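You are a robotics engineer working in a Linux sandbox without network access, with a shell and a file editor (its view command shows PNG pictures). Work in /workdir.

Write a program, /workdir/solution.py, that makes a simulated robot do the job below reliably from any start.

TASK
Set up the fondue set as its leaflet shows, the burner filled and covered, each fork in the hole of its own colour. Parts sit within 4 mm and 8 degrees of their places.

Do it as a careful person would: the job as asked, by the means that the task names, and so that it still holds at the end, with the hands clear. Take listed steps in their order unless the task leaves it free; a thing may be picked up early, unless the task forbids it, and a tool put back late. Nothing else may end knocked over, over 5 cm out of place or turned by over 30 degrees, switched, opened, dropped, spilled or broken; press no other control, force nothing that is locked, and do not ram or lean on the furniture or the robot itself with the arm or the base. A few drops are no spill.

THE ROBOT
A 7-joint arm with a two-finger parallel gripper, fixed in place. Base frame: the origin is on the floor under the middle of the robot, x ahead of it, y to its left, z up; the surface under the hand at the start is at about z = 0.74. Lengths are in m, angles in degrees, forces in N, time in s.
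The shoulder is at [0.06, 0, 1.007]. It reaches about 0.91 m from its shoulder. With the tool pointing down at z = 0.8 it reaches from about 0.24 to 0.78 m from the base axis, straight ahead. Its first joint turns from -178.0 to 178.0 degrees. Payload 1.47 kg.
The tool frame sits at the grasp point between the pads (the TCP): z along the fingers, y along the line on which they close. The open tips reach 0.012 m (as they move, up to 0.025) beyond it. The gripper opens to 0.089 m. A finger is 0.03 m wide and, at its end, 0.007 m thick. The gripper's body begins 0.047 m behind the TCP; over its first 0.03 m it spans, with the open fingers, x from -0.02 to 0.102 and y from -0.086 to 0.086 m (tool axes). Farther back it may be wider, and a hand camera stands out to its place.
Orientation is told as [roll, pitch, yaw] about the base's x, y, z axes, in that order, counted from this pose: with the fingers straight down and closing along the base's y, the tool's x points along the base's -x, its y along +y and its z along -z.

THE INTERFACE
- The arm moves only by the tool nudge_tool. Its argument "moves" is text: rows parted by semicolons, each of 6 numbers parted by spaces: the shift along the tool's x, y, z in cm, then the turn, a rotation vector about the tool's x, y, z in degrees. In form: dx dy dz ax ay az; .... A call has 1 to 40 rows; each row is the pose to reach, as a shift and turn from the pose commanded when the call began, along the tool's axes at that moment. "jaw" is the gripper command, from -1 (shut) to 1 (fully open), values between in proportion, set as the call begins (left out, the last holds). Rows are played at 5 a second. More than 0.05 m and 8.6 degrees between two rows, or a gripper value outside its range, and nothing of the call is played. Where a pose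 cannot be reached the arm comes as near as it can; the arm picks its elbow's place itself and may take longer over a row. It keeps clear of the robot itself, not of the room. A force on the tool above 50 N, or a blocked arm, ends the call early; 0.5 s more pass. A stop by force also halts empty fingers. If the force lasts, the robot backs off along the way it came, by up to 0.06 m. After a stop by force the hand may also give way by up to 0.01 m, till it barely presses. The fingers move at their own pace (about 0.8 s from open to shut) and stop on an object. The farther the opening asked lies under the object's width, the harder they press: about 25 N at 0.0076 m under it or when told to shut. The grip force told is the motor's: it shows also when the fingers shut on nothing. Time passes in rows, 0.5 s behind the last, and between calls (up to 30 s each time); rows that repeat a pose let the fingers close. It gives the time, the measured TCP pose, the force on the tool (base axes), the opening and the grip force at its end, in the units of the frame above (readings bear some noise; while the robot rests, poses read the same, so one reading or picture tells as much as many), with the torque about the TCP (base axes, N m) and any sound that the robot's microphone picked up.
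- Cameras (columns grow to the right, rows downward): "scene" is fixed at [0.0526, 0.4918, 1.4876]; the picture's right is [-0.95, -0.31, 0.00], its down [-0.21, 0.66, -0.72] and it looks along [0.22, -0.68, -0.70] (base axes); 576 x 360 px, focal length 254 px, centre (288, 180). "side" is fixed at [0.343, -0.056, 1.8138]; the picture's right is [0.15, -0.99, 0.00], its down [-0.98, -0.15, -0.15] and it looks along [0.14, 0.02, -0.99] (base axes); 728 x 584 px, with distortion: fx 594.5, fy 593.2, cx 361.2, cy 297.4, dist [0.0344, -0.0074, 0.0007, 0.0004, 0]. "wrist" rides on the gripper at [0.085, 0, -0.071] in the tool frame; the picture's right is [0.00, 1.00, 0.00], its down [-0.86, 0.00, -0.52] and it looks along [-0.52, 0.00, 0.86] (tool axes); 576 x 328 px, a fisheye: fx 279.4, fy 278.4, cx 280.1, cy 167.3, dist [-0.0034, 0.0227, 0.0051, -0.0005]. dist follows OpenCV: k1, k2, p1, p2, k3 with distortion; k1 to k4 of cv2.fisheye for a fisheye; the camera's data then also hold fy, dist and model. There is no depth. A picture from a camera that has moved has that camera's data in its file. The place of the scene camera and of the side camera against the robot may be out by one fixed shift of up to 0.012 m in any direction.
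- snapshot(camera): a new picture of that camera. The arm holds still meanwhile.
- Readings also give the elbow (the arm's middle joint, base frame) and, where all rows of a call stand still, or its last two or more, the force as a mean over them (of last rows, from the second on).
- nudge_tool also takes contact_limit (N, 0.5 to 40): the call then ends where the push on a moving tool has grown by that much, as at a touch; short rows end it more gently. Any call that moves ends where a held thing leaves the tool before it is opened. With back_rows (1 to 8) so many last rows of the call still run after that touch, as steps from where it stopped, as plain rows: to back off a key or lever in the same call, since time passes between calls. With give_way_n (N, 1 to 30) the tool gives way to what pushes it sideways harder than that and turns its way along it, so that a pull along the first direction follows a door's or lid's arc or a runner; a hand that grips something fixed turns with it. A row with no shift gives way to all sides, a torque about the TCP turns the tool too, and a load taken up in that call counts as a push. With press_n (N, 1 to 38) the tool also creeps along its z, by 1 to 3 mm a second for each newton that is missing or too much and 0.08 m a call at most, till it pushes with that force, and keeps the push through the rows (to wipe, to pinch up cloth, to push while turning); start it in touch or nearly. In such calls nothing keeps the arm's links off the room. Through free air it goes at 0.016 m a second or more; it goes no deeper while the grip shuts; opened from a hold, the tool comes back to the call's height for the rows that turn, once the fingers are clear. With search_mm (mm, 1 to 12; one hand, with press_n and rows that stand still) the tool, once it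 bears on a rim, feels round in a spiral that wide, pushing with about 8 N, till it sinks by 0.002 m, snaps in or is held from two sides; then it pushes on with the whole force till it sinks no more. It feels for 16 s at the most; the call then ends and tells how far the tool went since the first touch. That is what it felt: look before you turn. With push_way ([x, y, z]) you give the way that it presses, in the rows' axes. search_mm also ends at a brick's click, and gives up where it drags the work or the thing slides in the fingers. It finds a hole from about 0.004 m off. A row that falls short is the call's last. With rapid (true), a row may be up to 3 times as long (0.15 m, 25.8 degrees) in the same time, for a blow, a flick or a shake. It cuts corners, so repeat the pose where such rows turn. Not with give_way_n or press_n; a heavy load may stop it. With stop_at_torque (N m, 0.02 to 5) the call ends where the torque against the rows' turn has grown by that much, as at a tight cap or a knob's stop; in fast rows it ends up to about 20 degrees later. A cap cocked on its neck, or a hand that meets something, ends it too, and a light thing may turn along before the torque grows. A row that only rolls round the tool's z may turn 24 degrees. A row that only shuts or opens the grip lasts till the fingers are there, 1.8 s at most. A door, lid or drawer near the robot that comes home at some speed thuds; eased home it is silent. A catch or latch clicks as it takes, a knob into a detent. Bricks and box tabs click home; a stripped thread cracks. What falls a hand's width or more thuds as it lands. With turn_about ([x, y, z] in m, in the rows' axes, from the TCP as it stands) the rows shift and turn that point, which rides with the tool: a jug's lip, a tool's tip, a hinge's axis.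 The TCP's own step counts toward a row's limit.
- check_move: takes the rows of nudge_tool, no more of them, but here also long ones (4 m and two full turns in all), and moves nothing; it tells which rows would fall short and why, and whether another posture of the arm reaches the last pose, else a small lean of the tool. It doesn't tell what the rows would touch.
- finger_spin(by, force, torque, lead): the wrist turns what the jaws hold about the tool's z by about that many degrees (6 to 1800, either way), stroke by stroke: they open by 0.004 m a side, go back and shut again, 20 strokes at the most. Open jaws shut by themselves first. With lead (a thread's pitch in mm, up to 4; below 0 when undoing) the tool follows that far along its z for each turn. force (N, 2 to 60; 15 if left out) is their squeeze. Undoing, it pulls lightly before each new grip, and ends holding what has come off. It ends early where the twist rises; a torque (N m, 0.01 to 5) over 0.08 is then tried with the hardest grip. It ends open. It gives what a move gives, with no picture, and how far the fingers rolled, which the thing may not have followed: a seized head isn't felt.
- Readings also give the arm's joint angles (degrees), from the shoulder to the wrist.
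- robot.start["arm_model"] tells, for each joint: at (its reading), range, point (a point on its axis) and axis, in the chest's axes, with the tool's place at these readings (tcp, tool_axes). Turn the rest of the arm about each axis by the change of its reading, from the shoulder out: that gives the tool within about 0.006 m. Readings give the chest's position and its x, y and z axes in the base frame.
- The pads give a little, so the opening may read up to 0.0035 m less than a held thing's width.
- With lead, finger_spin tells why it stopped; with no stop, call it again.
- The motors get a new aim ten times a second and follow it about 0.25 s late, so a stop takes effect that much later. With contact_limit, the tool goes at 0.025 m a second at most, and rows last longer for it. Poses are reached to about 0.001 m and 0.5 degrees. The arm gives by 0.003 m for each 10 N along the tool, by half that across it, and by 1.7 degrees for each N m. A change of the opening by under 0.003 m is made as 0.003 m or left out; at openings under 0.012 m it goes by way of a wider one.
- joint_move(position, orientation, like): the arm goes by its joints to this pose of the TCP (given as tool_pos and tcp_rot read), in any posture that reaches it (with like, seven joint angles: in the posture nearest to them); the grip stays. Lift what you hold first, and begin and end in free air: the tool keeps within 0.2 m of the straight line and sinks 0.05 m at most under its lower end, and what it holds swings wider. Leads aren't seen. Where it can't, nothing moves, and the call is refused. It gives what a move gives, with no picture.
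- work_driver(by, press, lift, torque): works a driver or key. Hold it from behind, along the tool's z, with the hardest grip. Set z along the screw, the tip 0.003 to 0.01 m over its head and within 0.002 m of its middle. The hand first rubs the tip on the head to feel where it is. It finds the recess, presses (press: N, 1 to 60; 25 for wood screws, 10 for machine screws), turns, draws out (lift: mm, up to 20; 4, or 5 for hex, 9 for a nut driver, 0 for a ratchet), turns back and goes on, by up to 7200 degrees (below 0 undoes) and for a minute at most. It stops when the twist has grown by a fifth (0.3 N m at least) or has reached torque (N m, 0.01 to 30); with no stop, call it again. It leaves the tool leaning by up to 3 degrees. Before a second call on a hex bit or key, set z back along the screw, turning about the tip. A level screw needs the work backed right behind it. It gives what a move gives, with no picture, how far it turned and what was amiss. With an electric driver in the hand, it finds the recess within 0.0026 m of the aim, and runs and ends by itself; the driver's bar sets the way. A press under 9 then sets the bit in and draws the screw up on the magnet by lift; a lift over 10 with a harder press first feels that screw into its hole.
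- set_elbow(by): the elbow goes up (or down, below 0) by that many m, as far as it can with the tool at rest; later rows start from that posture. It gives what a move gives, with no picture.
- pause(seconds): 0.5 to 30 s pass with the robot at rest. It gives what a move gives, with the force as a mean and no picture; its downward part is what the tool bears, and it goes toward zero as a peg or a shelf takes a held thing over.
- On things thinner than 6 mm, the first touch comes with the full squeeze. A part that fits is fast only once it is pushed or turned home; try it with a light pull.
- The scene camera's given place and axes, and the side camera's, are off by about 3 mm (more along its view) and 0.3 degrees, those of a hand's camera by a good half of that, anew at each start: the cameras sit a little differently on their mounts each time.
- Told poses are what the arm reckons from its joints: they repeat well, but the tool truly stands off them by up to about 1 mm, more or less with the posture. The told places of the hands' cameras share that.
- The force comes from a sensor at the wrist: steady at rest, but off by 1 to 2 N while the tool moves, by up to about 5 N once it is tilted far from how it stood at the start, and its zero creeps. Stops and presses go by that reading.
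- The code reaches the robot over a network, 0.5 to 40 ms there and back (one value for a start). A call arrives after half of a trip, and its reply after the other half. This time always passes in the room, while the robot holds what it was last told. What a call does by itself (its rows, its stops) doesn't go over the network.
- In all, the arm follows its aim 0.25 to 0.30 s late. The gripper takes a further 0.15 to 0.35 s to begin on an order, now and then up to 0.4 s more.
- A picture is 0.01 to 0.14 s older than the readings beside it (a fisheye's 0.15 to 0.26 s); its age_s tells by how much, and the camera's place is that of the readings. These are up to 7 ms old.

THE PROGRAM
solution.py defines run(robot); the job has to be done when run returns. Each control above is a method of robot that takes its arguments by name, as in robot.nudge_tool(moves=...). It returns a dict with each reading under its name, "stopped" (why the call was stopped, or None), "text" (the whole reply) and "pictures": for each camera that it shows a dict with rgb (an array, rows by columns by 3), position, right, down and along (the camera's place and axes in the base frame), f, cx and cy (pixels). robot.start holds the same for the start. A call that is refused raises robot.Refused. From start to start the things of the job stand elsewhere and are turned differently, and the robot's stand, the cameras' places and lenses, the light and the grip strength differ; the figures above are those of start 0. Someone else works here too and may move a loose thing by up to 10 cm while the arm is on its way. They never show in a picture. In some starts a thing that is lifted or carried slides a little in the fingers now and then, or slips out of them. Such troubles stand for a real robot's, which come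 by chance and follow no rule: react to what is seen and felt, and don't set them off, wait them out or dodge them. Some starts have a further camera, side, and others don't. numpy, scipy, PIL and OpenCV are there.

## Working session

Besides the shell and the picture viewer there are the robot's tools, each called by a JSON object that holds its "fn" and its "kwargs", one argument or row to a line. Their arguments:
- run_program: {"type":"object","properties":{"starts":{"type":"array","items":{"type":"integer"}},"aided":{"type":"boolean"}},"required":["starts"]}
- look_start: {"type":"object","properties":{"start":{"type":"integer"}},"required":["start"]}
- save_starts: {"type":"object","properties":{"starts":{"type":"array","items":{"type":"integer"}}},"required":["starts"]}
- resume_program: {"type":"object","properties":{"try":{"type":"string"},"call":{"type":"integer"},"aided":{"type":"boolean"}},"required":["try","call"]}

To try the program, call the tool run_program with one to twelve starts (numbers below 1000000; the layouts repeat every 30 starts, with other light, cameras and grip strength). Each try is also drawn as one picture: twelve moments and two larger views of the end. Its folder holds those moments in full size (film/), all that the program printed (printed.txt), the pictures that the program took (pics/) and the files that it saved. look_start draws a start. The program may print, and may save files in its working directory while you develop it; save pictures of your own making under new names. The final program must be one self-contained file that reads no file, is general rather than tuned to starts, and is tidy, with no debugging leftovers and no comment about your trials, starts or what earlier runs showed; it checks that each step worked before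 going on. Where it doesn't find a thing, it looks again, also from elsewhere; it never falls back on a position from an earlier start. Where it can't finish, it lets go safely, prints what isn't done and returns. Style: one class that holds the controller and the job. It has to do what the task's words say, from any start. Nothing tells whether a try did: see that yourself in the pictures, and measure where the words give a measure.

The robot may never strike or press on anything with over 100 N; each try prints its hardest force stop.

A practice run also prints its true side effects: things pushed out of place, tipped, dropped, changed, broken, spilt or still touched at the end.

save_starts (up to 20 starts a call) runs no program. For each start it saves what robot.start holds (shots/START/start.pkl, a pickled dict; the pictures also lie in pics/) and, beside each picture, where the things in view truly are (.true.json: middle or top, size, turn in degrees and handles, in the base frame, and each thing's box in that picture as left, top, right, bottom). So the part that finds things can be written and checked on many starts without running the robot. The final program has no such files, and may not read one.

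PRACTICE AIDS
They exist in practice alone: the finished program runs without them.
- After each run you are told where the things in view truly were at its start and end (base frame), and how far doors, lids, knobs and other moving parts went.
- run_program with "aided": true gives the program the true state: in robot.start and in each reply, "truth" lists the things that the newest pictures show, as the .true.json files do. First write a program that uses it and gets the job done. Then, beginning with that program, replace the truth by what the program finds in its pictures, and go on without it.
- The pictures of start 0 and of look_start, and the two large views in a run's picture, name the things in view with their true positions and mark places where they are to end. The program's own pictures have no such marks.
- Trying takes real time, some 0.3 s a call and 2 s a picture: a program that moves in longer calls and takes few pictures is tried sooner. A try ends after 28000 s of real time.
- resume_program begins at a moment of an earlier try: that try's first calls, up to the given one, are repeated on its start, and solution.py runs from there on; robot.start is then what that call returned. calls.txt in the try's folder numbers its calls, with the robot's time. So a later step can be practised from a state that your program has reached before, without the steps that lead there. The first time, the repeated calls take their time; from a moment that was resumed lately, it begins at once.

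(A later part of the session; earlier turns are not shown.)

```bash
cd /workdir && cat src/d_plan.py
```

```text
# ---------------------------------------------------------------- reach and clearance

BODY = np.array([[(-22, -55, -100), (22, 55, -50)], [(-40, -40, -200), (40, 40, -75)],
                 [(30, -20, -125), (70, 20, -85)], [(66, -22, -110), (106, 22, -50)]]) / 1000
EYE = np.array([0.085, 0, -0.071])
AMPLE = 0.03


def hand_points(width):
    """Points on the faces of the hand, in the tool frame; the parts behind the fingers get a wider berth."""
    points = []
    for i, box in enumerate([*finger_boxes(width), *BODY]):
        berth, spacing = (0.006, 0.022) if i >= 8 else (0.002, 0.013) if i % 4 > 1 else (0, 0.0065)
        low, high = box[0] - berth, box[1] + berth
        lattice = grid(*(np.linspace(a, b, int(np.ceil((b - a) / spacing - 0.2)) + 1) for a, b in zip(low, high)))
        points.append(lattice[(np.isclose(lattice, low) | np.isclose(lattice, high)).any(1)])
    return np.vstack(points)


def clearance(poses, points, things, ample=AMPLE):
    """For each pose, the least distance from the points that ride on it to the things, up to ample."""
    flat, gaps = np.float32(poses).reshape(-1, 4, 4), []
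    bounds = [carry(thing.pose, thing.shape.skin) for thing in things]
    for some in np.array_split(flat, len(flat) // 400 + 1):
        world = carry(some, np.float32(points))
        low, high = world.min(1, initial=9), world.max(1, initial=-9)
        gap = np.full(world.shape[:2], ample, np.float32)
        for thing, corners in zip(things, bounds):
            a, b = corners.min(0) - ample, corners.max(0) + ample
            rows = np.flatnonzero(((high > a) & (low < b)).all(1))
            i, j = np.nonzero(((world[rows] > a) & (world[rows] < b)).all(-1))
            gap[rows[i], j] = np.minimum(gap[rows[i], j], distance(thing, world[rows[i], j]))
        gaps.append(gap.min(1))
    return np.concatenate(gaps).reshape(poses.shape[:-2])


def bearing(poses):
    """The direction from the shoulder to these poses, in degrees."""
    return np.degrees(np.arctan2(poses[..., 1, 3], poses[..., 0, 3] - 0.06))


def arm_pose(arm, joints):
    """For rows of joint angles (radians): the tool's pose, and a point on each joint's axis and its direction."""
    link, pivots, axes = frame(np.zeros((len(joints), 3))), [], []
    for pivot, axis, angle in zip(arm.pivots, arm.axes, (joints - arm.rest).T):
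        pivots.append(link[:, :3, :3] @ pivot + link[:, :3, 3])
        axes.append(link[:, :3, :3] @ axis)
        link = link @ frame(pivot, turn(np.outer(angle, axis))) @ frame(-pivot)
    return link @ arm.tool, np.stack(pivots, 1), np.stack(axes, 1)


def posture(arm, poses, things=(), easy=True):
    """Joint angles (degrees) for tool poses with the elbow up, and whether each is in (easy) reach and clear of things."""
    goals = poses.reshape(-1, 4, 4)
    joints = np.tile([0, 0.5, 0, 1.7, 0, 1.2, 0], (len(goals), 1))
    joints[:, 0] = np.radians(bearing(goals))
    joints[:, 6] = np.radians(wrap(bearing(goals) - heading(goals[:, :3, :3] @ DOWN) + 180))
    live = np.arange(len(goals))
    for _ in range(20):
        tools, pivots, axes = arm_pose(arm, joints[live])
        miss = np.hstack([goals[live, :3, 3] - tools[:, :3, 3],
                          0.3 * turn_vector(goals[live, :3, :3] @ tools[:, :3, :3].transpose(0, 2, 1))])
        slopes = np.concatenate([np.cross(axes, tools[:, None, :3, 3] - pivots), 0.3 * axes], -1)
        slopes[:, 2] = 0
        step = (slopes @ np.linalg.solve(slopes.transpose(0, 2, 1) @ slopes + 1e-4 * np.eye(6), miss[..., None]))[..., 0]
        joints[live] += step * np.minimum(1, 0.4 / (abs(step).max(1, keepdims=True) + 1e-9))
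        live = live[length(miss) > 0.001]
        if not len(live):
            break
    _, pivots, axes = arm_pose(arm, joints)
    joints = wrap(np.degrees(joints))
    stretch, twist, roll = (0.641, 105, 160) if easy else (0.646, 125, 173)
    fine = (length(pivots[:, 4] - pivots[:, 0]) < stretch) & (joints[:, 3] < 165) & (abs(joints[:, 4]) < twist)
    fine &= (joints[:, 5] > 12) & (joints[:, 5] < 160) & (abs(joints[:, 6]) < roll)
    fine[live] = False
    links = np.stack([pivots[:, 4] - back * axes[:, 4] for back in (0, 0.06, 0.12, 0.18, 0.24)]
                     + [pivots[:, 6], pivots[:, 6] - 0.09 * axes[:, 6]], 1)
    for thing in things:
        fine &= distance(thing, links).min(1) > 0.07
    return joints.reshape(poses.shape[:-2] + (7,)), fine.reshape(poses.shape[:-2])


def between(start, goal, step=0.025, twist=0.0, ease=1.0, split=1):
    """Poses from start to goal, turning about the vertical by about twist degrees; one row may take split of them."""
    change = goal[:3, :3] @ start[:3, :3].T
    twist += wrap(heading(change) - twist)
    swing, shift = turn_vector(spin(-twist) @ change), goal[:3, 3] - start[:3, 3]
    turning = (abs(twist) + np.degrees(length(swing))) * max(ease, 1 / ease)
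    t = np.linspace(0, 1, split * int(max(length(shift) / step, turning / 7.5) + 1) + 1)
    s = t ** ease if ease >= 1 else 1 - (1 - t) ** (1 / ease)
    return frame(start[:3, 3] + np.outer(t, shift), spin(s * twist) @ turn(np.outer(s, swing)) @ start[:3, :3])


def tracks(start, goal, twist):
    """Ways from start to goal, two poses to a row: straight, turning evenly, late or early; then bent toward the robot."""
    straight = [between(start, goal, 0.025, twist, ease, 2) for ease in (1, 2, 0.5)]
    yield from straight
    halfway = straight[0][len(straight[0]) // 2]
    for bend in (0.1, 0.2):
        via = frame(polar(-bend, bearing(halfway))) @ halfway
        yield np.concatenate([between(start, via, 0.025, twist / 2, split=2), between(via, goal, 0.025, twist / 2, split=2)[1:]])


def cheapest_levels(costs, climb):
    """For costs by step and level: a level for each step, changing by climb at most, that costs least in all."""
    totals = costs.copy()
    for step in range(1, len(costs)):
        totals[step] += minimum_filter1d(totals[step - 1], 2 * climb + 1)
    levels = [totals[-1].argmin()]
    for row in totals[-2::-1]:
        low = max(levels[0] - climb, 0)
        levels.insert(0, low + row[low:levels[0] + climb + 1].argmin())
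    return levels


def hidden(point, tools, things):
    """Whether things stand between a point and the camera, for each of these tool poses."""
    eyes = tools[:, :3, :3] @ EYE + tools[:, :3, 3]
    return sum(behind_shape(thing.shape, thing.pose, eyes, point) for thing in things) > np.zeros(len(tools))


# ---------------------------------------------------------------- the leaflet's steps

def top_grips(width, top, tips, rim):
    """Grips from above (tool poses in a part's frame) and their costs."""
    rows = grid(np.arange(0, 360, 15), [0, 10, -10, 20, -20, 30, -30, 42, -42, 55, -55], tips, sorted({rim, -rim}))
    azimuth, pitch, tip, radius = rows.T
    overlap = np.minimum(top - tip, 24)
    rotation = spin(azimuth - 90) @ DOWN @ spin(pitch, [0, 1, 0])
    pad = polar(radius, azimuth, tip + overlap / 2) + polar(0.005 * pitch * abs(pitch) * bool(rim), azimuth + 90)
    ahead = overlap / 2000 * np.cos(np.radians(pitch)) - finger_tip(width / 1000)
    return (frame(pad / 1000 + rotation[:, :, 2] * ahead[:, None], rotation),
            0.07 * abs(pitch) + 0.003 * pitch ** 2 + 8 * abs(tip - tips[0]) / (top - tips[0]))


def side_grips(width, heights):
    """Grips for a rod that lies with its x axis up: the fingers reach just short of what it lies on."""
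    azimuth, pitch, height = grid([90, 270], [55, -55, 70, -70, 90, -90], heights).T
    rotation = spin(azimuth - 90) @ DOWN @ spin(pitch, [0, 1, 0])
    sine, cosine = abs(np.sin(np.radians(pitch))), np.cos(np.radians(pitch))
    ahead = (width / 2 - 2.2 - 15 * cosine) / sine / 1000 - finger_tip(width / 1000)
    return (frame(np.outer(height, UP) / 1000 + rotation[:, :, 2] * ahead[:, None], rotation),
            20 + 0.1 * abs(abs(pitch) - 75) + 0.1 * abs(height - heights[0]))


def make_part(name, shape, on, seat, depth, slack, width, top, tips, rim=0, sides=(0,), openings=(20, 10), period=15):
    """A part to be set up, with sizes in mm.

    It goes on the part named on: its foot at the seat's x and y from that part and the seat's z above the
    board. It sinks in by depth and may be let go slack short of that; period is the turn that leaves it as
    good. It is gripped at its width, on its axis or at the radius rim, from its top down to one of tips
    (a rod also at one of the heights sides), with the fingers open by one of openings more.
    """
    grips, costs = top_grips(width, top, tips, rim)
    if shape.slender:
        grips, costs = map(np.concatenate, zip((grips, costs), side_grips(width, sides)))
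    return Record(name=name, shape=shape, on=on, seat=np.array(seat) / 1000, depth=depth / 1000, slack=slack / 1000,
                  width=width / 1000, openings=(width + np.array(openings)) / 1000, period=period, grips=grips,
                  grip_costs=costs, chosen=0, pose=None, origin=None, since=0, sure=False, placed=False)


def make_parts():
    """The parts in the order of the leaflet; of the forks, those that stand farthest from the rack go first."""
    parts = [make_part("burner cup", CUP, "plate", (0, 0, 9), 4.5, 2.2, 49.5, 24, (7, 10, 14)),
             make_part("fuel gel", GEL, "burner cup", (0, 0, 13), 21, 7, 41, 30, (17.5, 20, 22)),
             make_part("collar", COLLAR, "burner cup", (0, 0, 25.7), 18, 3, 57.3, 25, (4, 8, 13)),
             make_part("snuffer", SNUFFER, "collar", (0, 0, 45.3), 6, 2.5, 15.5, 24, (10.5, 13, 16))]
    parts += [make_part(f"leg {i + 1}", LEG, "plate", socket + [0, 0, 10], 11, 4, 16.8, 89, (62, 50),
                        sides=(58, 45, 72))
              for i, socket in enumerate(SOCKETS[[0, 2, 1]])]
    parts += [make_part("pot ring", RING, "plate", (0, 0, 99), 12, 4.5, 16, 11.6, (1.8, 3.5), rim=54, period=120),
              make_part("pot", POT, "pot ring", (0, 0, 104), 8, 4.8, 4.4, 67, (42, 48, 52), rim=55.2, openings=(20, 28, 12),
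                        period=180),
              make_part("fork ring", FORK_RING, "pot", (0, 0, 164), 8, 3.5, 37, 27, (11.5, 14, 17), openings=(6.5,),
                        period=360)]
    for i in (3, 4, 2, 5, 1, 0):
        parts.append(make_part(COLOURS[i] + " fork", fork_shape(COLOURS[i]), "fork ring", HOLES[i] + [0, 0, 117],
                               68, 8, 14.3, 131, (104, 92), sides=(100, 88, 114), openings=(14, 9), period=180))
    return parts
```

```bash
cd /workdir && cat src/e_job.py
```

```text
# ---------------------------------------------------------------- the job

TABLE_Z = 0.74
FOUND = 0.4

# Where to look for an overview: x and y from the plate, distance, the hand's yaw and its outward tilt.
SURVEY = [(0, 0, 0.30, 180, 20), (0, 0, 0.28, 90, 0), (0.11, 0.29, 0.34, 130, 20), (0.09, 0.27, 0.34, 220, 20),
          (0, 0, 0.28, 270, 0), (0.13, -0.11, 0.34, 250, 15), (0, 0, 0.28, 180, -10),
          (-0.03, -0.23, 0.30, 180, 10), (0.13, -0.26, 0.34, 100, 15)]

# Where to try a part in turn, in mm along and across the pads; at no offset it is measured first.
FEELING = [(0, 0), (0, 0), (2.5, 0), (-2.5, 0), (0, 2), (0, -2), (5, 0), (-5, 0), (0, 0),
           (2.5, 2), (-2.5, -2), (2.5, -2), (-2.5, 2), (7.5, 0), (-7.5, 0)]


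class FondueJob:
    """The controller and the job. A step that goes wrong raises RuntimeError, and its part is tried again."""

    def __init__(self, robot):
        start, model = robot.start, robot.start["arm_model"]
        chest = frame(start["chest position"], np.transpose(start["chest axes"]))
        axes = np.array(model["axis"]) @ chest[:3, :3].T
        self.robot = robot
        self.arm = Record(rest=np.radians(model["at"]), pivots=carry(chest, np.array(model["point"])),
                          axes=axes / length(axes)[:, None],
                          tool=chest @ frame(model["tcp"], np.transpose(model["tool_axes"])))
        self.parts = {part.name: part for part in make_parts()}
        self.plate = Record(shape=PLATE, pose=None)
        self.ground, self.furniture, self.views = [self.plate], [], []
        self.held = self.in_hand = None
        self.read(start)
        self.aim, self.trust = self.tool, 0
        picture = start["pictures"]["wrist"]
        self.mount = frame((picture["position"] - self.tool[:3, 3]) @ camera_axes(picture))

    # ------------------------------------------------------------ moving

    def read(self, reply):
        rotation = Rotation.from_euler("xyz", reply["tcp_rot"], degrees=True).as_matrix() @ DOWN
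        self.tool, self.width, self.joints = frame(reply["tool_pos"], rotation), reply["width"], reply["joint angles"]
        if self.held:
            self.held.pose = self.tool @ self.in_hand
        return reply

    def play(self, poses, **options):
        """Moves the tool through poses in one call; tells why that stopped early, if it did."""
        steps = np.linalg.inv(self.aim) @ np.array(poses)
        rows = np.hstack([100 * steps[:, :3, 3], np.degrees(turn_vector(steps[:, :3, :3]))])
        moves = "; ".join(" ".join(f"{value:.4f}" for value in row) for row in rows)
        stopped = self.read(self.robot.nudge_tool(moves=moves, **options))["stopped"]
        miss = np.r_[self.tool[:3, 3] - poses[-1][:3, 3], turn_vector(self.tool[:3, :3] @ poses[-1][:3, :3].T)]
        self.trust = 0 if stopped or length(miss[:3]) > 0.003 or length(miss[3:]) > 0.03 else min(self.trust + 1, 5)
        self.aim = stepped(poses[-1], miss / max(self.trust, 1), poses[-1][:3, 3])
        if self.held and (self.width < 0.6 * self.held.width or "left" in (stopped or "")):
            self.held = None
            raise RuntimeError("it slipped out of the fingers")
        return stopped

    def follow(self, poses):
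        """Moves through free air along poses, the first of which is where the tool is."""
        for some in np.array_split(poses[1:], (len(poses) + 19) // 21):
            stopped = self.play(some)
            if stopped:
                raise RuntimeError(f"a move was {stopped}")

    def move(self, goal, step=0.025):
        self.follow(between(self.aim, goal, step=step))

    def feel(self, goal):
        """Moves slowly straight to a goal, but only up to a touch; tells how far from it the tool stopped."""
        far = length(goal[:3, 3] - self.tool[:3, 3])
        self.play(between(self.aim, goal, step=max(0.001, far / 38))[1:], contact_limit=4)
        return length(goal[:3, 3] - self.tool[:3, 3])

    def set_jaw(self, width):
        for _ in range(3):
            self.play([self.aim] * 3, jaw=float(np.clip(width / 0.0445 - 1, -1, 1)))
            if not width or abs(self.width - width) < 0.003:
                break

    def things(self, *but):
        """All that is known to stand on the table."""
        things = [*self.ground, *self.furniture, *self.parts.values()]
        return [thing for thing in things if thing.pose is not None and not any(thing is b for b in but)]

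    def route(self, goal):
        """A low, clear way to a goal; to and from its ends the tool goes vertically."""
        things, points = self.things(self.held), hand_points(self.width)
        things.append(Record(shape=BOARD, pose=raised(self.plate.pose, 0.018)))
        if self.held:
            points = np.vstack([points, carry(self.in_hand, self.held.shape.skin)])
        twist = bearing(goal) - bearing(self.tool) - posture(self.arm, goal)[0][6] + self.joints[6]
        heights, best = np.arange(0, 0.3, 0.012), (0.001, None)
        for track in tracks(self.aim, goal, twist):
            poses = raised(track[:, None], heights)
            gaps = clearance(poses, points, things, 0.02) * posture(self.arm, poses, things, easy=False)[1]
            costs = np.where(gaps > 0.002, 4e4 * (0.02 - gaps) ** 2 + 10 * heights, 1e6)
            for climb in (1, 3):
                chosen = range(len(poses)), cheapest_levels(costs, climb)
                if gaps[chosen].min() / climb > best[0]:
                    best = gaps[chosen].min() / climb, poses[chosen][::2 if gaps[chosen].min() / climb > 0.012 else 1]
            if best[0] > 0.012:
                break
        if best[1] is None:
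            raise RuntimeError("there is no clear way")
        return best[1]

    def travel(self, goal):
        stretch = self.route(goal)
        if stretch[0, 2, 3] > self.tool[2, 3] + 0.001:
            self.move(stretch[0], step=0.015)
        self.follow(stretch)
        if stretch[-1, 2, 3] > goal[2, 3] + 0.001:
            self.move(goal, step=0.02)

    # ------------------------------------------------------------ seeing

    def look(self):
        self.play([self.aim] * 2)
        picture = self.robot.snapshot(camera="wrist")["pictures"]["wrist"]
        view = make_view(picture, self.tool, self.width, self.mount)
        if not self.held:
            self.views.append(view)
        return view

    def viewpoint(self, point, far, yaw, tilt):
        """A tool pose that shows a point clear of the fingers, as near as can be to the yaw and outward tilt asked."""
        yaws, tilts, fars = grid(yaw + np.arange(-180, 180, 20), tilt + np.array([0, 10, 20, 30]), [far, far + 0.06]).T
        rotations = spin(tilts, polar(1, bearing(frame(point)) - 90)) @ spin(yaws) @ DOWN
        sights = EYE + np.outer(fars, [-0.36, 0, 0.933])
        tools = frame(point - (rotations @ sights[..., None])[..., 0], rotations)
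        costs = abs(yaws - yaw) + 1.5 * (tilts - tilt) + 800 * (fars - far)
        costs += 150 * hidden(point + 0.015 * UP, tools, [t for t in self.things() if distance(t, point, True) > 0.01])
        fine = posture(self.arm, tools, self.things())[1] & (clearance(tools, hand_points(self.width), self.things()) > 0.02)
        if not fine.any():
            raise RuntimeError("there is no place to look from")
        return tools[fine][costs[fine].argmin()]

    def look_at(self, point, far, yaw, tilt=0):
        self.travel(self.viewpoint(point, far, yaw, tilt))
        return self.look()

    def find_plate(self):
        """Finds the base plate, which stands fast on the board, from high above."""
        for y in (0.05, -0.25, 0.35):
            goal = self.viewpoint(np.array([0.6, y, TABLE_Z]), 0.46, 180, 20)
            turned = Rotation.from_matrix(goal[:3, :3] @ DOWN).as_euler("xyz", degrees=True)
            self.read(self.robot.joint_move(position=goal[:3, 3].tolist(), orientation=turned.tolist(),
                                            like=posture(self.arm, goal)[0].tolist()))
            self.aim = self.tool
            spots = grid(np.arange(0.35, 0.85, 0.008), np.arange(y - 0.4, y + 0.4, 0.008), [TABLE_Z + 0.012])
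            guesses = frame(spots[:, None], spin(np.arange(-60, 60, 15))).reshape(-1, 4, 4)
            for pose, mark in search(PLATE, guesses, [self.look()], [], 1):
                if mark > FOUND:
                    self.plate.pose = frame([*pose[:2, 3], TABLE_Z + 0.012], spin(wrap(heading(pose), 120)))
                    return
        raise LookupError("the base plate was not found")

    def calibrate(self):
        """Finds how the camera really sits on the hand, from the plate as seen from several sides."""
        plate, origin = self.plate.pose, np.zeros(3)

        def as_seen(x, view):
            camera = view.told @ self.mount @ stepped(np.eye(4), x[:, 6:], origin)
            return view.camera @ np.linalg.inv(camera) @ stepped(plate, x[:, :6], plate[:3, 3])

        views = [view for view in self.views if length(view.camera[:3, 3] - plate[:3, 3]) < 0.42]
        spread = np.array([0.004, 0.004, 0.0005, 0, 0, 0.02] + [0.002] * 3 + [0.004] * 3)
        x = adjust(PLATE, views, [], as_seen, spread, (8, 8, 6, 6, 5, 4, 4, 3, 3, 2.5, 2, 2))
        self.mount, self.plate.pose = self.mount @ stepped(np.eye(4), x[6:], origin), stepped(plate, x[:6], plate[:3, 3])
        for view in self.views:
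            view.camera = view.told @ self.mount

    def on_board(self, x, y, z=0.0):
        return carry(self.plate.pose, np.array([[x, y, z]]))[0]

    def survey(self):
        """Looks the whole board over and finds all that stands on it."""
        self.find_plate()
        for x, y, far, yaw, tilt in SURVEY:
            self.look_at(self.on_board(x, y, 0.008), far, yaw, tilt)
        self.calibrate()
        self.ground += [Record(shape=BOARD, pose=self.plate.pose), Record(shape=TABLE, pose=raised(self.plate.pose, -0.012))]
        spots = grid(np.arange(0.17, 0.36, 0.006), np.arange(-0.3, 0.3, 0.006), [-0.007])
        guesses = self.plate.pose @ frame(spots[:, None], spin(np.arange(-10, 11, 2)) @ spin(30, [0, 1, 0]))
        self.furniture = [Record(shape=LEAFLET, pose=pose)
                          for pose, mark in search(LEAFLET, guesses.reshape(-1, 4, 4), self.views, [], 2)[:1]]
        for shape, word in ((RACK, " fork"), (HOLDER, "leg ")):
            group = [part for part in self.parts.values() if word in part.name]
            for part in group:
                self.find(part, bar=0.5)
            for part in group:
                self.locate(part)
            centre = np.mean([part.pose[:3, 3] for part in group], 0)
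            self.furniture.append(Record(shape=shape, pose=frame(centre, self.plate.pose[:3, :3])))
        for name in ("pot", "fork ring", "pot ring", "fuel gel", "collar", "snuffer", "burner cup"):
            self.find(self.parts[name])

    def guesses(self, part, span):
        """Poses in which a part could rest: around its last place or, without a span, anywhere near the board."""
        shape, others, board = part.shape, self.things(part), self.plate.pose[2, 3]
        centre = middle(shape, part.pose) if span else self.on_board(0.03, 0)
        low, high = (np.r_[centre[:2] + side * np.array([span or 0.32, span or 0.5]), board - 0.013] for side in (-1, 1))
        if shape.slender and part.pose is None:
            return frame(grid(*(np.arange(a, b, 0.003) for a, b in zip(low[:2], high[:2])), [board + 0.003]))
        tilts = np.vstack([AXIS] + [polar(angle, np.arange(0, 360, 45)) for angle in (7, 14, 21, 28) if not shape.slender])
        families = turn(np.radians(tilts)) @ spin(np.arange(0, shape.period or 1, 15))[:, None]
        stride = 2 if shape.radius < 0.04 else 3
        if part.origin is None:
            poses = resting(shape, families, self.ground, low, high + 0.04 * UP, stride)
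            for other in others:
                poses = poses[distance(other, middle(shape, poses, 0.8), filled=True) > 0.002]
            return poses
        families = list(families)
        if not shape.period:
            leans = spin(np.array([90, 84, 96, 78, 102, 70, 110, 60, 120, 48, 132]), [0, 1, 0])
            families += list(spin(np.arange(0, 360, 12))[:, None] @ leans)
        poses = resting(shape, families, others, low, high + 0.09 * UP, stride)
        on_top = resting(shape, families, others, self.on_board(-0.09, -0.09, 0.07), self.on_board(0.09, 0.09, 0.2), stride)
        return np.concatenate([poses, on_top[middle(shape, on_top)[:, 2] > board + 0.1]])

    def find(self, part, span=None, bar=FOUND):
        """Searches for a part in the pictures taken since it last moved."""
        views, others = self.views[part.since:][-10:], self.things(part)
        found = search(part.shape, self.guesses(part, span), views, others, 2 if part.shape.period else 5)
        if span:
            found.append(settle(part.shape, part.pose, views, others, STEADY, FREE))
        if part.origin is not None:
            found += [settle(part.shape, pose, views, others, LEVEL, FREE) for pose in (part.origin, self.seat(part)[0])]
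        pose, mark = max(found, key=lambda item: item[1], default=(None, 0))
        part.sure = mark > bar
        if part.sure:
            part.pose = pose
        return part.sure

    def locate(self, part):
        """Makes sure of a part's place, looking again from other sides until it is found."""
        if part.sure:
            return
        if part.pose is not None:
            for yaw, far in ((180, 0.28), (90, 0.28), (270, 0.34)):
                self.look_at(middle(part.shape, part.pose), far, yaw)
                if self.find(part, 0.14):
                    return
        elif self.find(part):
            return
        for x, y, yaw in [(0.13, -0.27, 90), (-0.08, -0.25, 150), (-0.08, -0.05, 230), (0.16, -0.04, 250),
                          (0.16, 0.25, 180), (-0.06, 0.25, 180), (0.05, -0.2, 60)]:
            self.look_at(self.on_board(x, y, 0.01), 0.27, yaw)
            if self.find(part):
                return
        raise LookupError(f"{part.name}: it was not found")

    def best_views(self, part, count):
        return sorted(self.views[part.since:], key=lambda v: -nearness(v, middle(part.shape, part.pose)))[:count]

    def look_around(self, aim):
        """Takes a picture, refines the part aimed at, and finds anew the loose parts that are not where they were."""
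        view = self.look()
        for part in sorted(self.parts.values(), key=lambda part: part is not aim):
            if part.placed or not part.sure:
                continue
            others, spread = self.things(part), freedom(part.pose)
            mark, weight = quality(part.shape, part.pose, [view], others, tinted=False)
            if weight > 0.5 and (mark < 0.35 or part is aim):
                pose = fit(part.shape, part.pose, [view], others, LEVEL)
                if quality(part.shape, pose, [view], others, tinted=False)[0] < 0.35:
                    part.since = len(self.views) - 1
                    self.find(part, 0.12)
                elif part is aim:
                    views = self.best_views(part, 2 if spread is LEVEL else 4)
                    part.pose = settle(part.shape, pose, views, others, spread, spread)[0]

    # ------------------------------------------------------------ planning a grip

    def seat(self, part, pull=0.0007):
        """The poses in which a part is set up: on its support as that really stands, pulled toward the plate's axis."""
        under, plate = self.parts.get(part.on, self.plate).pose, self.plate.pose
        off = plate[:2, 3] - under[:2, 3]
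        centre = under[:2, 3] + off * pull / max(length(off), pull)
        position = np.r_[centre, plate[2, 3]] + spin(heading(under)) @ part.seat
        return frame(position, spin(heading(plate) + np.arange(0, 360, part.period)))

    def judge(self, part, tools, opening, rise, own=()):
        """A cost for working at each of these tool poses with the fingers at an opening; infinite where it can't be done."""
        things, costs = self.things(part), np.full(len(tools), np.inf)
        joints, fine = posture(self.arm, tools, things)
        fine &= clearance(tools, hand_points(part.width), self.ground, 0.002) > 0.001
        fine[fine] &= posture(self.arm, raised(tools[fine], rise), easy=False)[1]
        if own:
            fine[fine] &= clearance(tools[fine], hand_points(opening), own, 0.002) > 0.0008
        things = self.things(part, *self.ground)
        gaps = np.minimum(*(clearance(tools[fine], hand_points(w), things, 0.012) for w in (opening, part.width)))
        costs[fine] = np.where(gaps > 0.001, (0.012 - gaps) ** 2 * 1e5, np.inf)
        return costs + 0.04 * lean(tools[:, :3, :3] @ DOWN) + (joints[:, 6] / 130) ** 4 + 0.004 * abs(joints[:, 6]), joints

    def grip_options(self, part, pose):
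        """The ways to take a part that has this pose, as rows of cost, grip number, opening and the wrist's roll."""
        tools = pose @ part.grips
        usable = np.flatnonzero(lean(tools[:, :3, :3] @ DOWN) < 58)
        blind = hidden(middle(part.shape, pose, 1.8), raised(tools[usable], 0.04), self.things(part))
        cramped = ~posture(self.arm, raised(tools[usable], 0.14), easy=False)[1]
        handicaps, options = part.grip_costs[usable] + 4 * blind + 3 * cramped, []
        for extra, opening in enumerate([*part.openings, part.width + 0.006]):
            costs, joints = self.judge(part, tools[usable], opening, max(part.depth + 0.02, 0.06), [part])
            costs += handicaps + 3 * extra + 0.003 * abs(joints[:, 6] - self.joints[6])
            options += [(cost, i, opening, roll) for cost, i, roll in zip(costs, usable, joints[:, 6]) if cost < np.inf]
        return sorted(options)

    def choose_grip(self, part):
        """The best grip (tool pose in the part's frame, opening) that serves both to take a part and to set it up."""
        poses = [part.pose]
        if lean(part.pose) > 45:
            part.period = part.shape.period or 15
            if part.shape is LEG:
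                poses.append(part.pose @ frame(UP * LEG.height, DOWN))
        seats, best = raised(self.seat(part), part.slack), (np.inf,)
        for pose in poses:
            if part.period == 15:
                level = np.degrees(np.arctan2(pose[2, 1], pose[2, 0])) if lean(pose) > 2 else -heading(pose)
                pose = pose @ frame(rotation=spin(level))
            options = self.grip_options(part, pose)
            for first in range(0, len(options), 24):
                costs, indices, openings, rolls = np.transpose(options[first:first + 24])
                if costs[0] + 2 > best[0]:
                    break
                ends = seats @ part.grips[np.int32(indices), None]
                extra, joints = self.judge(part, ends.reshape(-1, 4, 4), part.openings[-1], part.depth + 0.02)
                extra = extra.reshape(len(costs), -1) + 0.005 * abs(joints[:, 6].reshape(len(costs), -1) - rolls[:, None])
                totals = costs + extra.min(1)
                if totals.min() < best[0]:
                    best = totals.min(), pose, int(indices[totals.argmin()]), openings[totals.argmin()]
        if best[0] == np.inf:
            raise RuntimeError("there is no room to grip it")
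        _, part.pose, part.chosen, opening = best
        return part.grips[part.chosen], opening

    def choose_seat(self, part):
        """Of the poses in which the held part is set up, the handiest."""
        seats = self.seat(part)
        costs, joints = self.judge(part, raised(seats, part.slack) @ np.linalg.inv(self.in_hand), part.openings[-1],
                                   part.depth + 0.02)
        if costs.min() == np.inf:
            raise RuntimeError("it sits too badly in the fingers")
        return seats[(costs + 0.02 * abs(joints[:, 6] - self.joints[6])).argmin()]

    # ------------------------------------------------------------ the steps

    def approach(self, part):
        """Brings the open hand just over a part, following it if it is moved; gives the grip and the way in."""
        for _ in range(5):
            self.locate(part)
            grip, opening = self.choose_grip(part)
            planned, tool = middle(part.shape, part.pose), part.pose @ grip
            way = UP - tool[:3, 1] * tool[2, 1]
            way *= ((carry(part.pose, part.shape.skin) - tool[:3, 3]) @ way).max() + 0.037
            if abs(self.width - opening) > 0.002:
                self.set_jaw(opening)
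            high = raised(frame(way) @ tool, np.array([0.06, 0.03, 0]))
            self.travel(high[posture(self.arm, high, easy=False)[1].argmax()])
            for near in (False, True):
                if near:
                    self.move(frame(way) @ part.pose @ grip, step=0.01)
                self.look_around(part)
                room = clearance(part.pose @ grip, hand_points(opening), self.things(part, *self.ground))
                if not part.sure or length(middle(part.shape, part.pose) - planned) > 0.006 or room < 0:
                    break
            else:
                return grip, way
        raise RuntimeError("it does not stay where it was seen")

    def pick(self, part):
        grip, way = self.approach(part)
        tool = part.pose @ grip
        self.move(frame(way) @ tool)
        if self.feel(tool) > 0.0025:
            raise RuntimeError("the fingers met something")
        opening = self.width
        self.set_jaw(0)
        if not -0.003 < self.width - part.width < (0.007 if part.shape is POT else 0.003):
            self.set_jaw(opening)
            raise RuntimeError("the grip missed")
        part.origin, self.held, self.in_hand = part.pose, part, np.linalg.inv(grip)
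        self.move(raised(self.aim, 0.016), step=0.006)

    def plain_spot(self, part):
        """A tool pose nearby from which the held part shows against bare wood or table."""
        points = carry(self.in_hand, part.shape.skin)
        sights = points[::len(points) // 10 + 1] - EYE
        rays = EYE + np.multiply.outer(np.arange(0.1, 0.6, 0.02), sights / length(sights)[:, None]).reshape(-1, 3)
        far, angle = grid([0.06, 0.1, 0.14, 0.18], np.arange(0, 360, 20)).T
        tools, things = frame(polar(far, angle, 0.015)) @ self.aim, self.things(part, *self.ground[1:])
        room = clearance(tools, np.vstack([points, hand_points(self.width)]), things, 0.02)
        scores = clearance(tools, rays, things, 0.02) + 3 * room - 0.03 * far + posture(self.arm, tools, things)[1]
        return tools[scores.argmax()]

    def gauge(self, part, doubt):
        """Measures where the held part's support stands and how the part sits in the fingers, twice if in doubt."""
        view, under = self.look(), self.parts.get(part.on, self.plate)
        pose = in_grip(part.shape, self.in_hand, [riding(view)])
        if quality(under.shape, under.pose, [view], self.things(under))[1] > 0.8:
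            under.pose = fit(under.shape, under.pose, [view], self.things(under), STEADY)
        if doubt or length(((self.tool @ pose) - part.pose)[:2, 3]) > 0.0025:
            self.travel(self.plain_spot(part))
            pose = in_grip(part.shape, self.in_hand, [riding(view), riding(self.look())])
        self.in_hand, part.pose = pose, self.tool @ pose

    def place(self, part, target):
        """Carries the held part over the pose that target() tells, and feels it in."""
        hover = part.depth + 0.017
        self.travel(raised(target(), hover) @ np.linalg.inv(self.in_hand))
        for attempt, (along, across) in enumerate(np.array(FEELING) / 1000):
            if not (along or across):
                self.gauge(part, doubt=attempt > 0)
                aim = target() @ np.linalg.inv(self.in_hand)
                if length(raised(aim, hover)[:3, 3] - self.tool[:3, 3]) > 0.025:
                    self.travel(raised(aim, hover))
            goal = frame(along * np.cross(aim[:3, 1], UP) + across * aim[:3, 1]) @ aim
            self.move(raised(goal, hover), step=0.01)
            self.move(raised(goal, part.depth + 0.006), step=0.004)
            if 0.001 < self.feel(raised(goal, -0.007)) < part.slack + 0.007:
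                self.move(raised(goal, self.tool[2, 3] - goal[2, 3] + 0.0003))
                return
            self.move(raised(goal, hover), step=0.01)
        raise RuntimeError("it does not go in")

    def centre(self, part):
        """With a part seated and still held, draws it and its support to the plate's axis if they stand off it."""
        shift = (self.seat(part, pull=1) - self.seat(part))[0, :3, 3]
        if length(shift) > 0.001 and not part.shape.slender:
            under = self.parts[part.on]
            self.move(frame(shift) @ self.aim, step=0.001)
            under.pose = frame(shift) @ under.pose

    def let_go(self):
        """Opens the fingers and draws them up clear of the part."""
        part, self.held = self.held, None
        self.set_jaw(part.openings[-1])
        top = carry(part.pose, part.shape.skin)[:, 2].max()
        self.move(raised(self.aim, top + 0.04 - self.tool[2, 3]), step=0.008)
        part.since, part.sure = len(self.views), False

    def check(self, part, tolerance):
        """Looks whether a part sits in its seat, from a second side if the first leaves doubt."""
        seats = self.seat(part, pull=0.0007 if part.shape.slender else 1)
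        seat = seats[abs(wrap(heading(seats) - heading(part.pose))).argmin()]
        high = raised(self.aim, np.array([0.05, 0.025]))
        for stop in high[posture(self.arm, high)[1]][:1]:
            self.move(stop)
        views, others = [self.look()], self.things(part)
        for _ in range(2):
            pose = settle(part.shape, seat, views, others, LEVEL, LEVEL)[0]
            mark = quality(part.shape, pose, views, others, tinted=False)[0]
            if mark > 0.35 and length(pose[:3, 3] - seat[:3, 3]) < tolerance and abs(wrap(heading(pose) - heading(seat))) < 5:
                part.pose, part.placed = pose, True
                return
            if len(views) == 1:
                views.append(self.look_at(middle(part.shape, seat), 0.22, 180 + 70 * np.sign(self.joints[6])))
        raise RuntimeError("it does not sit in its place")

    def recover(self, part):
        """After a step went wrong: puts back what is held, and draws the hand up."""
        if self.held:
            try:
                self.place(part, lambda: part.origin)
            except RuntimeError as trouble:
                print(f"{part.name}: while putting it back, {trouble}")
                for _ in range(8):
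                    if not self.held or self.feel(raised(self.aim, -0.04)) > 0.002:
                        break
        if self.held:
            self.let_go()
        self.set_jaw(max(self.width, part.openings[-1]))
        self.play(between(self.aim, raised(self.aim, 0.05), 0.01)[1:])
        part.since, part.sure = len(self.views), False

    def set_up(self, part):
        for attempt in range(6):
            try:
                self.pick(part)
                self.place(part, lambda: self.choose_seat(part))
                self.centre(part)
                self.let_go()
                self.check(part, 0.0027 if attempt < 3 else 0.0036)
                return
            except RuntimeError as trouble:
                print(f"{part.name}: {trouble}")
                self.recover(part)
                part.grip_costs += 2 * (part.grips[:, :3, 1] @ part.grips[part.chosen, :3, 1] > 0.9)
        raise RuntimeError(f"{part.name}: it could not be set up")

    def run(self):
        try:
            self.survey()
            for part in self.parts.values():
                self.set_up(part)
            print("The fondue set is set up.")
        except (RuntimeError, LookupError, self.robot.Refused) as trouble:
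            print(f"Stopped: {trouble}. Not done: {', '.join(p.name for p in self.parts.values() if not p.placed)}.")


def run(robot):
    FondueJob(robot).run()
```

```bash
cd /workdir && cat ev.sh; cat devrun.py; cat dev_solution.py; ls runs | tail -8; grep -h -i "force" runs/*/events.txt | grep -i "stopped" | awk '{print}' | grep -v "push on the" | cut -c1-200 | head -20
```

```text
#!/bin/bash
# ev.sh run from to : compact event log
grep -v '^   #.*nudge [0-9]*  [^s]*$' runs/$1*/events.txt | grep -v -E "jaw|snap$|^ (pick|let_go|set_up|place|survey) [^!]|^(pick|let_go|place) " | sed -E 's/stopped in row ([0-9]+): the force on the tool changed.*/TOUCH \1/; s/nudge ([0-9]+) .*contact_limit.: ([0-9.]+).? /feel\1 /; s/ +/ /g' | cut -c1-${W:-150} | sed -n "${2:-1},${3:-\$}p"
"""Development wrapper: runs src/*.py with logging."""
import glob as _g, json, pickle, os, sys, time, traceback
for _f in sorted(_g.glob('/workdir/src/*.py')): exec(compile(open(_f).read(),_f,'exec'))
np.set_printoptions(precision=1,suppress=True,linewidth=200)
MAP={'burner cup':'burner cup','fuel gel':'fuel gel insert','collar':'brass burner collar','snuffer':'snuffer','pot ring':'iron pot ring','pot':'fondue pot','fork ring':'fork ring'}
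def tname(n): return MAP.get(n) or ('iron leg' if n.startswith('leg') else n.replace(' fork',' fondue fork'))
LOG=None
def log(*a):
    print(*a,file=LOG,flush=True)
class Spy:
    def __init__(s,robot): s.r=robot; s.start=robot.start; s.Refused=robot.Refused; s.n=0; s.t=0; s.truth=[]; s.job=None; s.snaps=[]
    def __getattr__(s,name):
        f=getattr(s.r,name)
        def call(**k):
            s.n+=1
            try: o=f(**k)
            except s.Refused as e:
                log(f'   #{s.n} {name} REFUSED {e}'); raise
            if 'truth' in o and name=='snapshot':
                t=o['truth']; s.truth=t if isinstance(t,list) else t['things']
            if name=='snapshot':
                j=s.job; log(f'   #{s.n} snap')
                s.snaps.append(dict(n=s.n,camera=k.get('camera'),tool=j.tool,width=j.width,mount=j.mount,truth=s.truth,held=j.held and j.held.name,in_hand=j.in_hand,plate=j.plate.pose,
                    parts={n:(p.pose,p.sure,p.placed) for n,p in j.parts.items()},furniture=[f.pose for f in j.furniture]))
            else:
                s.t=o['t']; ex={a:(round(b,3) if isinstance(b,float) else b) for a,b in k.items() if a not in('moves','position','orientation','like')}
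                snd=[l for l in o['text'].split('\n') if 'sound' in l.lower() or 'heard' in l.lower()]
                log(f'   #{s.n} t{o["t"]:.0f} {name[:5]}',k.get('moves','').count(';')+1,ex or '',np.array(o['tool_pos'])*1000,np.array(o['tcp_rot']),'w%.1f'%(1000*o['width']),'F',np.array(o['ft_force']),'J3 %.0f J7 %.0f'%(o['joint angles'][2],o['joint angles'][6]),o['stopped'] or '',*snd)
            return o
        return call
def desc(part):
    if part.pose is None: return 'none'
    return '%s l%.0f h%.0f'%(middle(part.shape,part.pose)*1000,lean(part.pose),heading(part.pose))
_settle=settle
def settle(*a,**k):
    r=_settle(*a,**k); MARK.append(round(float(r[1]),2)); return r
MARK=[]
_quality=quality
def quality(*a,**k):
    r=_quality(*a,**k)
    if k.get('tinted')==False and r[1]>0.5: MARK.append('e%.2f'%r[0])
    return r
class Dev(FondueJob):
    def err(s,part):
        T=[t for t in s.robot.truth if t['name']==tname(part.name)]
        if not T or part.pose is None: return ''
        c=middle(part.shape,part.pose); t=min(T,key=lambda t:length(c-t['centre'])); e=(c-t['centre'])*1000
        return 'ERR %s tilt %d yaw %d'%(e,t['tilt'],t['yaw'])
    def travel(s,goal):
        D=CFG.get('drop',{})
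        if s.held and D.get(s.held.name):
            f=D[s.held.name].pop(0); st=s.route(goal)
            if f is not None:
                if st[0,2,3]>s.tool[2,3]+.001: s.move(st[0],step=.015)
                s.follow(st[:max(2,int(len(st)*f))]); w=s.held.width; s.held=None; s.set_jaw(w+0.02); log(' TEST DROP')
                raise RuntimeError('it slipped out of the fingers')
        return FondueJob.travel(s,goal)
CFG=json.load(open('/workdir/cfg.json'))
_in_grip=in_grip
def in_grip(shape,pose,views):
    n=len(MARK); r=_in_grip(shape,pose,views); d=np.linalg.inv(pose)@r; del MARK[n+1:]
    MARK.append('%s'%((r[:3,3]-pose[:3,3])*1000)+'%.0f q%.2f'%(lean(d),_quality(shape,r,views,[],False)[0]))
    return r
def wrapm(name):
    base=getattr(FondueJob,name)
    def m(s,*a,**k):
        part=a[0] if a and hasattr(a[0],'name') else None; t0=time.process_time(); MARK.clear()
        if name in BIG: log(f'{name} {part.name if part else ""} ...')
        try: r=base(s,*a,**k)
        except (RuntimeError,LookupError) as e:
            log(f' {name} !! {e}',MARK); raise
        extra=''
        if name=='choose_grip': extra='pitch %.0f open %.0f'%(lean(r[0]@frame(rotation=DOWN)),r[1]*1000)
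        if name=='feel': extra='left %.1f'%(r*1000)
        if name=='gauge' and s.held: extra='in hand %s'%(s.in_hand[:3,3]*1000)
        if name=='find': extra=str(r)
        log(f' {name}',part.name+' '+desc(part)+' '+s.err(part) if part else '',extra,' '.join(map(str,MARK)),'%.1fs'%(time.process_time()-t0)); MARK.clear()
        return r
    setattr(Dev,name,m)
BIG=('set_up','pick','place','recover','survey','let_go')
for n in BIG+('find','look_around','choose_grip','gauge','check','feel','calibrate','centre'):
    if hasattr(FondueJob,n): wrapm(n)
def run(robot):
    global LOG
    LOG=open('events.txt','w'); spy=Spy(robot); job=Dev(spy); spy.job=job; t0=time.process_time()
    try: job.run()
    except Exception: traceback.print_exc(file=LOG); print(traceback.format_exc()[-700:])
    finally:
        try: verdict(robot,job)
        except Exception as e: print('verdict',repr(e))
        pickle.dump(spy.snaps,open('snaps.pkl','wb')); print('calls',spy.n,'pics',len(spy.snaps),'t',spy.t,'cpu %.0f'%(time.process_time()-t0))

def verdict(robot,job):
    if 'truth' not in robot.start: return
    T={}
    for cam in ('wrist','scene'):
        t=robot.snapshot(camera=cam)['truth']; t=t if isinstance(t,list) else t['things']
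        for x in t: T[x['name']+str(x['centre'])]=x
    y0=round(job.plate.pose[1,3]/.005)*.005; y0=job.plate.pose[1,3] if 'y0' not in globals() else y0
    t=robot.start['truth']; t=t if isinstance(t,list) else t['things']
    for x in t:
        if x['name']=='red fondue fork': y0=x['centre'][1]+.18
    Z={'burner cup':773,'fuel gel':780,'collar':790,'snuffer':809,'pot ring':857,'pot':889,'fork ring':929}; out=[]; worst=0
    for n,p in job.parts.items():
        want=np.array([550+1000*p.seat[0]+10*(n=='pot ring'),1000*(y0+p.seat[1]),Z.get(n,812 if 'leg' in n else 934)])
        c=[x for x in T.values() if x['name']==tname(n)]
        if not c: out.append(n+'?'); continue
        x=min(c,key=lambda x:length(np.array(x['centre'])*1000-want)); e=np.array(x['centre'])*1000-want
        yaw=abs(wrap(x['yaw']+90,p.shape.period)) if p.shape.period else 0; worst=max(worst,length(e))
        if length(e)>2.4 or x['tilt']>3 or yaw>3: out.append('%s %s t%d y%d'%(n,e.round(),x['tilt'],yaw))
    print('worst %.1f'%worst,'; '.join(out))
import sys
sys.path.insert(0,'/workdir')
from devrun import run
021_start2
022_start11
022_start3
022_start4
022_start6
022_start7
022_start8
023_start8
   #79 t140 nudge 14 {'contact_limit': 4} [551.   10.6 793. ] [  0.2   0.1 179.6] w49.2 F [-0.2  0.  -0.3] J3 3 J7 3 stopped in row 12: the force on the tool changed by as much as was asked; the comma
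   #85 t147 nudge 15 {'contact_limit': 4} [551.   10.5 790.4] [   0.6    0.2 -180. ] w49.2 F [-0.7  0.3  1.1] J3 3 J7 3 stopped in row 15: the force on the tool changed by as much as was asked; the co
   #52 t105 nudge 14 {'contact_limit': 4} [550.9  10.  791.3] [   0.     0.4 -179.9] w49.2 F [-0.7 -0.1  0.5] J3 16 J7 8 stopped in row 14: the force on the tool changed by as much as was asked; the c
   #75 t143 nudge 30 {'contact_limit': 4} [551.9   9.6 809.1] [ -0.1  -0.8 179.8] w40.8 F [-0.5  0.   0.8] J3 14 J7 6 stopped in row 30: the force on the tool changed by as much as was asked; the comm
   #49 t100 nudge 18 {'contact_limit': 4} [550.5  10.4 793.6] [  -0.1    0.  -180. ] w49.2 F [-0.2 -0.3 -0.4] J3 13 J7 6 stopped in row 12: the force on the tool changed by as much as was asked; the c
   #55 t107 nudge 18 {'contact_limit': 4} [550.4  10.3 790.9] [   0.1    0.2 -179.9] w49.2 F [-0.2  0.   0.5] J3 12 J7 6 stopped in row 14: the force on the tool changed by as much as was asked; the c
   #87 t153 nudge 34 {'contact_limit': 4} [551.3  10.3 810.3] [ -0.3  -0.6 180. ] w40.8 F [0.1 0.1 0.7] J3 12 J7 5 stopped in row 29: the force on the tool changed by as much as was asked; the command
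   #112 t195 nudge 35 {'contact_limit': 4} [551.3   9.8 812.2] [ -0.3  -0.7 134.8] w58.0 F [-0.5  0.3  0.6] J3 6 J7 47 stopped in row 27: the force on the tool changed by as much as was asked; the com
   #118 t206 nudge 36 {'contact_limit': 4} [551.3   9.8 812.2] [ -0.4  -1.3 134.7] w58.0 F [-0.2  0.4  0.7] J3 6 J7 46 stopped in row 28: the force on the tool changed by as much as was asked; the com
   #142 t239 nudge 18 {'contact_limit': 4} [550.   10.7 832. ] [  -0.1    0.2 -180. ] w15.6 F [-0.2 -0.3  1.1] J3 6 J7 3 stopped in row 14: the force on the tool changed by as much as was asked; the c
   #165 t275 nudge 25 {'contact_limit': 4} [620.5  11.4 848.9] [   1.3    0.  -164.8] w16.3 F [-0.3  0.2  0.6] J3 5 J7 -11 stopped in row 22: the force on the tool changed by as much as was asked; the
   #49 t100 nudge 18 {'contact_limit': 4} [550.8  10.4 790.9] [   0.    -0.1 -179.9] w49.2 F [-0.5  0.1  0.7] J3 13 J7 6 stopped in row 15: the force on the tool changed by as much as was asked; the c
   #72 t137 nudge 34 {'contact_limit': 4} [552.    9.7 811. ] [  -0.3   -0.5 -179.9] w40.8 F [-0.5  0.   0.5] J3 13 J7 5 stopped in row 29: the force on the tool changed by as much as was asked; the c
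   #97 t179 nudge 31 {'contact_limit': 4} [551.6  10.1 812.1] [  0.1  -0.6 134.9] w58.0 F [-0.3  0.3  1. ] J3 6 J7 48 stopped in row 27: the force on the tool changed by as much as was asked; the comm
   #121 t213 nudge 19 {'contact_limit': 4} [551.5  10.5 831.3] [   0.3    0.  -180. ] w15.6 F [0.1 0.2 0.3] J3 6 J7 3 stopped in row 18: the force on the tool changed by as much as was asked; the comm
   #145 t250 nudge 24 {'contact_limit': 4} [621.   11.  849.7] [   0.8    0.  -164.7] w16.3 F [0.  0.  0.6] J3 5 J7 -12 stopped in row 21: the force on the tool changed by as much as was asked; the co
   #169 t289 nudge 24 {'contact_limit': 4} [515.4 -50.2 849.7] [  0.6   0.1 179.7] w16.3 F [-0.3  0.1  0.6] J3 0 J7 -5 stopped in row 21: the force on the tool changed by as much as was asked; the com
   #193 t328 nudge 25 {'contact_limit': 4} [516.5  72.1 849.1] [   0.6   -0.1 -179.8] w16.8 F [-0.3  0.2  0.7] J3 7 J7 11 stopped in row 21: the force on the tool changed by as much as was asked; the 
   #217 t364 nudge 25 {'contact_limit': 4} [564.7 -40.5 878.1] [  -1.7    1.1 -164.9] w16.3 F [-0.3  0.6 -1.7] J3 3 J7 -21 stopped in row 22: the force on the tool changed by as much as was asked; the
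   #240 t408 nudge 22 {'contact_limit': 4} [578.8  58.8 922.1] [  1.    0.5 150.1] w5.6 F [-1.2 -0.1 -4.3] J3 -2 J7 37 stopped in row 18: the force on the tool changed by as much as was asked; the com
```

```bash
cd /workdir && cat solution.py | head -60; cat runs/023_start8/printed.txt | head -50
```

```text
import numpy as np
np.set_printoptions(precision=1,suppress=True,linewidth=200)
def run(robot):
    def show(o):
        t=robot.snapshot(camera='wrist')['truth']; t=t if isinstance(t,list) else t['things']
        print(round(o['t'],1),np.array(o['tool_pos'])*1000,np.array(o['ft_force']),round(o['width']*1000,1),[(np.array(x['centre'])*1000).tolist() for x in t if x['name'] in('fondue pot','fork ring')],(o['stopped'] or '')[:70])
    show(robot.start)
    for i in range(9):
        o=robot.nudge_tool(moves="0 0 0.09 0 0 0; 0 0 0.18 0 0 0",contact_limit=4); show(o)
        if o['stopped']: break
463.5 [550.5 109.7 966.7] [-0.1  0.6 -1.1] 36.7 [[550.0, 110.0, 889.0], [550.0, 110.0, 943.0]] 
464.6 [550.4 109.6 965.5] [ 0.2  0.4 -1.1] 36.7 [[550.0, 110.0, 889.0], [549.0, 110.0, 941.0]] 
465.6 [550.6 109.7 963.7] [ 0.2  0.2 -1.1] 36.7 [[550.0, 110.0, 889.0], [550.0, 110.0, 939.0]] 
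466.6 [550.7 109.7 961.8] [-0.2  0.7 -1. ] 36.7 [[550.0, 110.0, 889.0], [550.0, 110.0, 937.0]] 
467.7 [550.8 109.8 959.9] [ 0.1  0.5 -1.2] 36.7 [[550.0, 110.0, 889.0], [550.0, 110.0, 936.0]] 
468.7 [550.9 109.8 958.4] [ 0.   0.8 -1.2] 36.7 [[550.0, 110.0, 889.0], [550.0, 110.0, 934.0]] 
469.8 [550.6 110.  956.2] [ 0.4  0.5 -1.1] 36.7 [[550.0, 110.0, 889.0], [550.0, 110.0, 932.0]] 
470.8 [550.8 109.9 954.5] [ 0.   0.5 -1. ] 36.7 [[550.0, 110.0, 889.0], [550.0, 110.0, 930.0]] 
471.9 [550.8 109.8 953.7] [0.1 0.6 0. ] 36.7 [[550.0, 110.0, 889.0], [550.0, 110.0, 929.0]] 
473.1 [551.8 110.5 955.6] [0.3 1.2 3.8] 36.7 [[551.0, 109.0, 890.0], [550.0, 111.0, 930.0]] stopped in row 2: the force on the tool passed its limit at 50 N (the 
```

```bash
cd /workdir && cat > t_left.py <<'E'
import glob,re,collections,sys
R=collections.defaultdict(list);P=collections.defaultdict(list)
for f in sorted(glob.glob('runs/*/events.txt')):
    run=f.split('/')[1]
    if int(run[:3])<int(sys.argv[1]): continue
    cur=None;ph=None
    for l in open(f):
        m=re.match(r'(pick|place|let_go|recover) (.*) \.\.\.',l)
        if m: ph,cur=m.groups()
        m=re.match(r' feel .*left ([\d.]+)',l)
        if m and cur:
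            k=re.sub(r'\w+ fork$','fork',re.sub(r'leg \d','leg',cur))
            if ph=='place': R[k].append(round(float(m.group(1))-7,1))
            if ph=='pick': P[k].append(float(m.group(1)))
import numpy as np
for k in R:
    a=np.array(R[k]); print(k,'place',len(a),np.percentile(a,[0,10,50,90,100]).round(1),'pick',np.percentile(P[k],[50,90,100]).round(1))
print(R['fork ring'],P['fork ring']); print(R['pot'])
E
python t_left.py 12
```

```text
burner cup place 25 [-3.9 -1.1  0.   2.   3.1] pick [0.6 0.9 1. ]
fuel gel place 24 [-6.5 -5.4  0.2  0.9  1.6] pick [0.6 0.9 1.1]
collar place 26 [-0.3 -0.   0.5  9.6  9.8] pick [0.4 0.7 1.2]
snuffer place 20 [-2.2 -1.3 -0.4  0.8  2.1] pick [0.4 0.8 1.2]
leg place 81 [-6.8 -6.2  0.2 10.9 15.8] pick [0.6 0.8 1.1]
pot ring place 17 [-1.9 -1.   0.   0.5  0.9] pick [0.6 0.9 1.1]
pot place 17 [-4.1 -2.5  0.4  1.9  4. ] pick [0.8 1.2 1.3]
fork ring place 25 [0.  0.3 0.9 7.  7.4] pick [1.5 2.1 7.2]
fork place 124 [-6.7 -1.6 -0.2 62.6 63. ] pick [0.6 0.9 1.4]
[1.2, 1.5, 0.3, 0.9, 0.7, 0.8, 0.2, 0.4, 1.0, 0.0, 1.0, 0.3, 0.7, 0.8, 0.9, 0.8, 6.8, 7.2, 6.3, 7.2, 6.0, 7.4, 0.3, 4.6, 0.5] [1.4, 1.1, 0.7, 1.0, 1.2, 1.8, 0.7, 1.5, 1.2, 1.3, 1.9, 1.5, 1.7, 2.1, 1.4, 2.1, 2.0, 7.2, 1.9, 2.3]
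[1.0, -0.6, -0.3, -2.1, 0.2, 1.5, 0.2, 0.5, 4.0, 2.4, 1.6, 0.7, -0.3, 0.4, -3.0, -4.1, 1.2]
```

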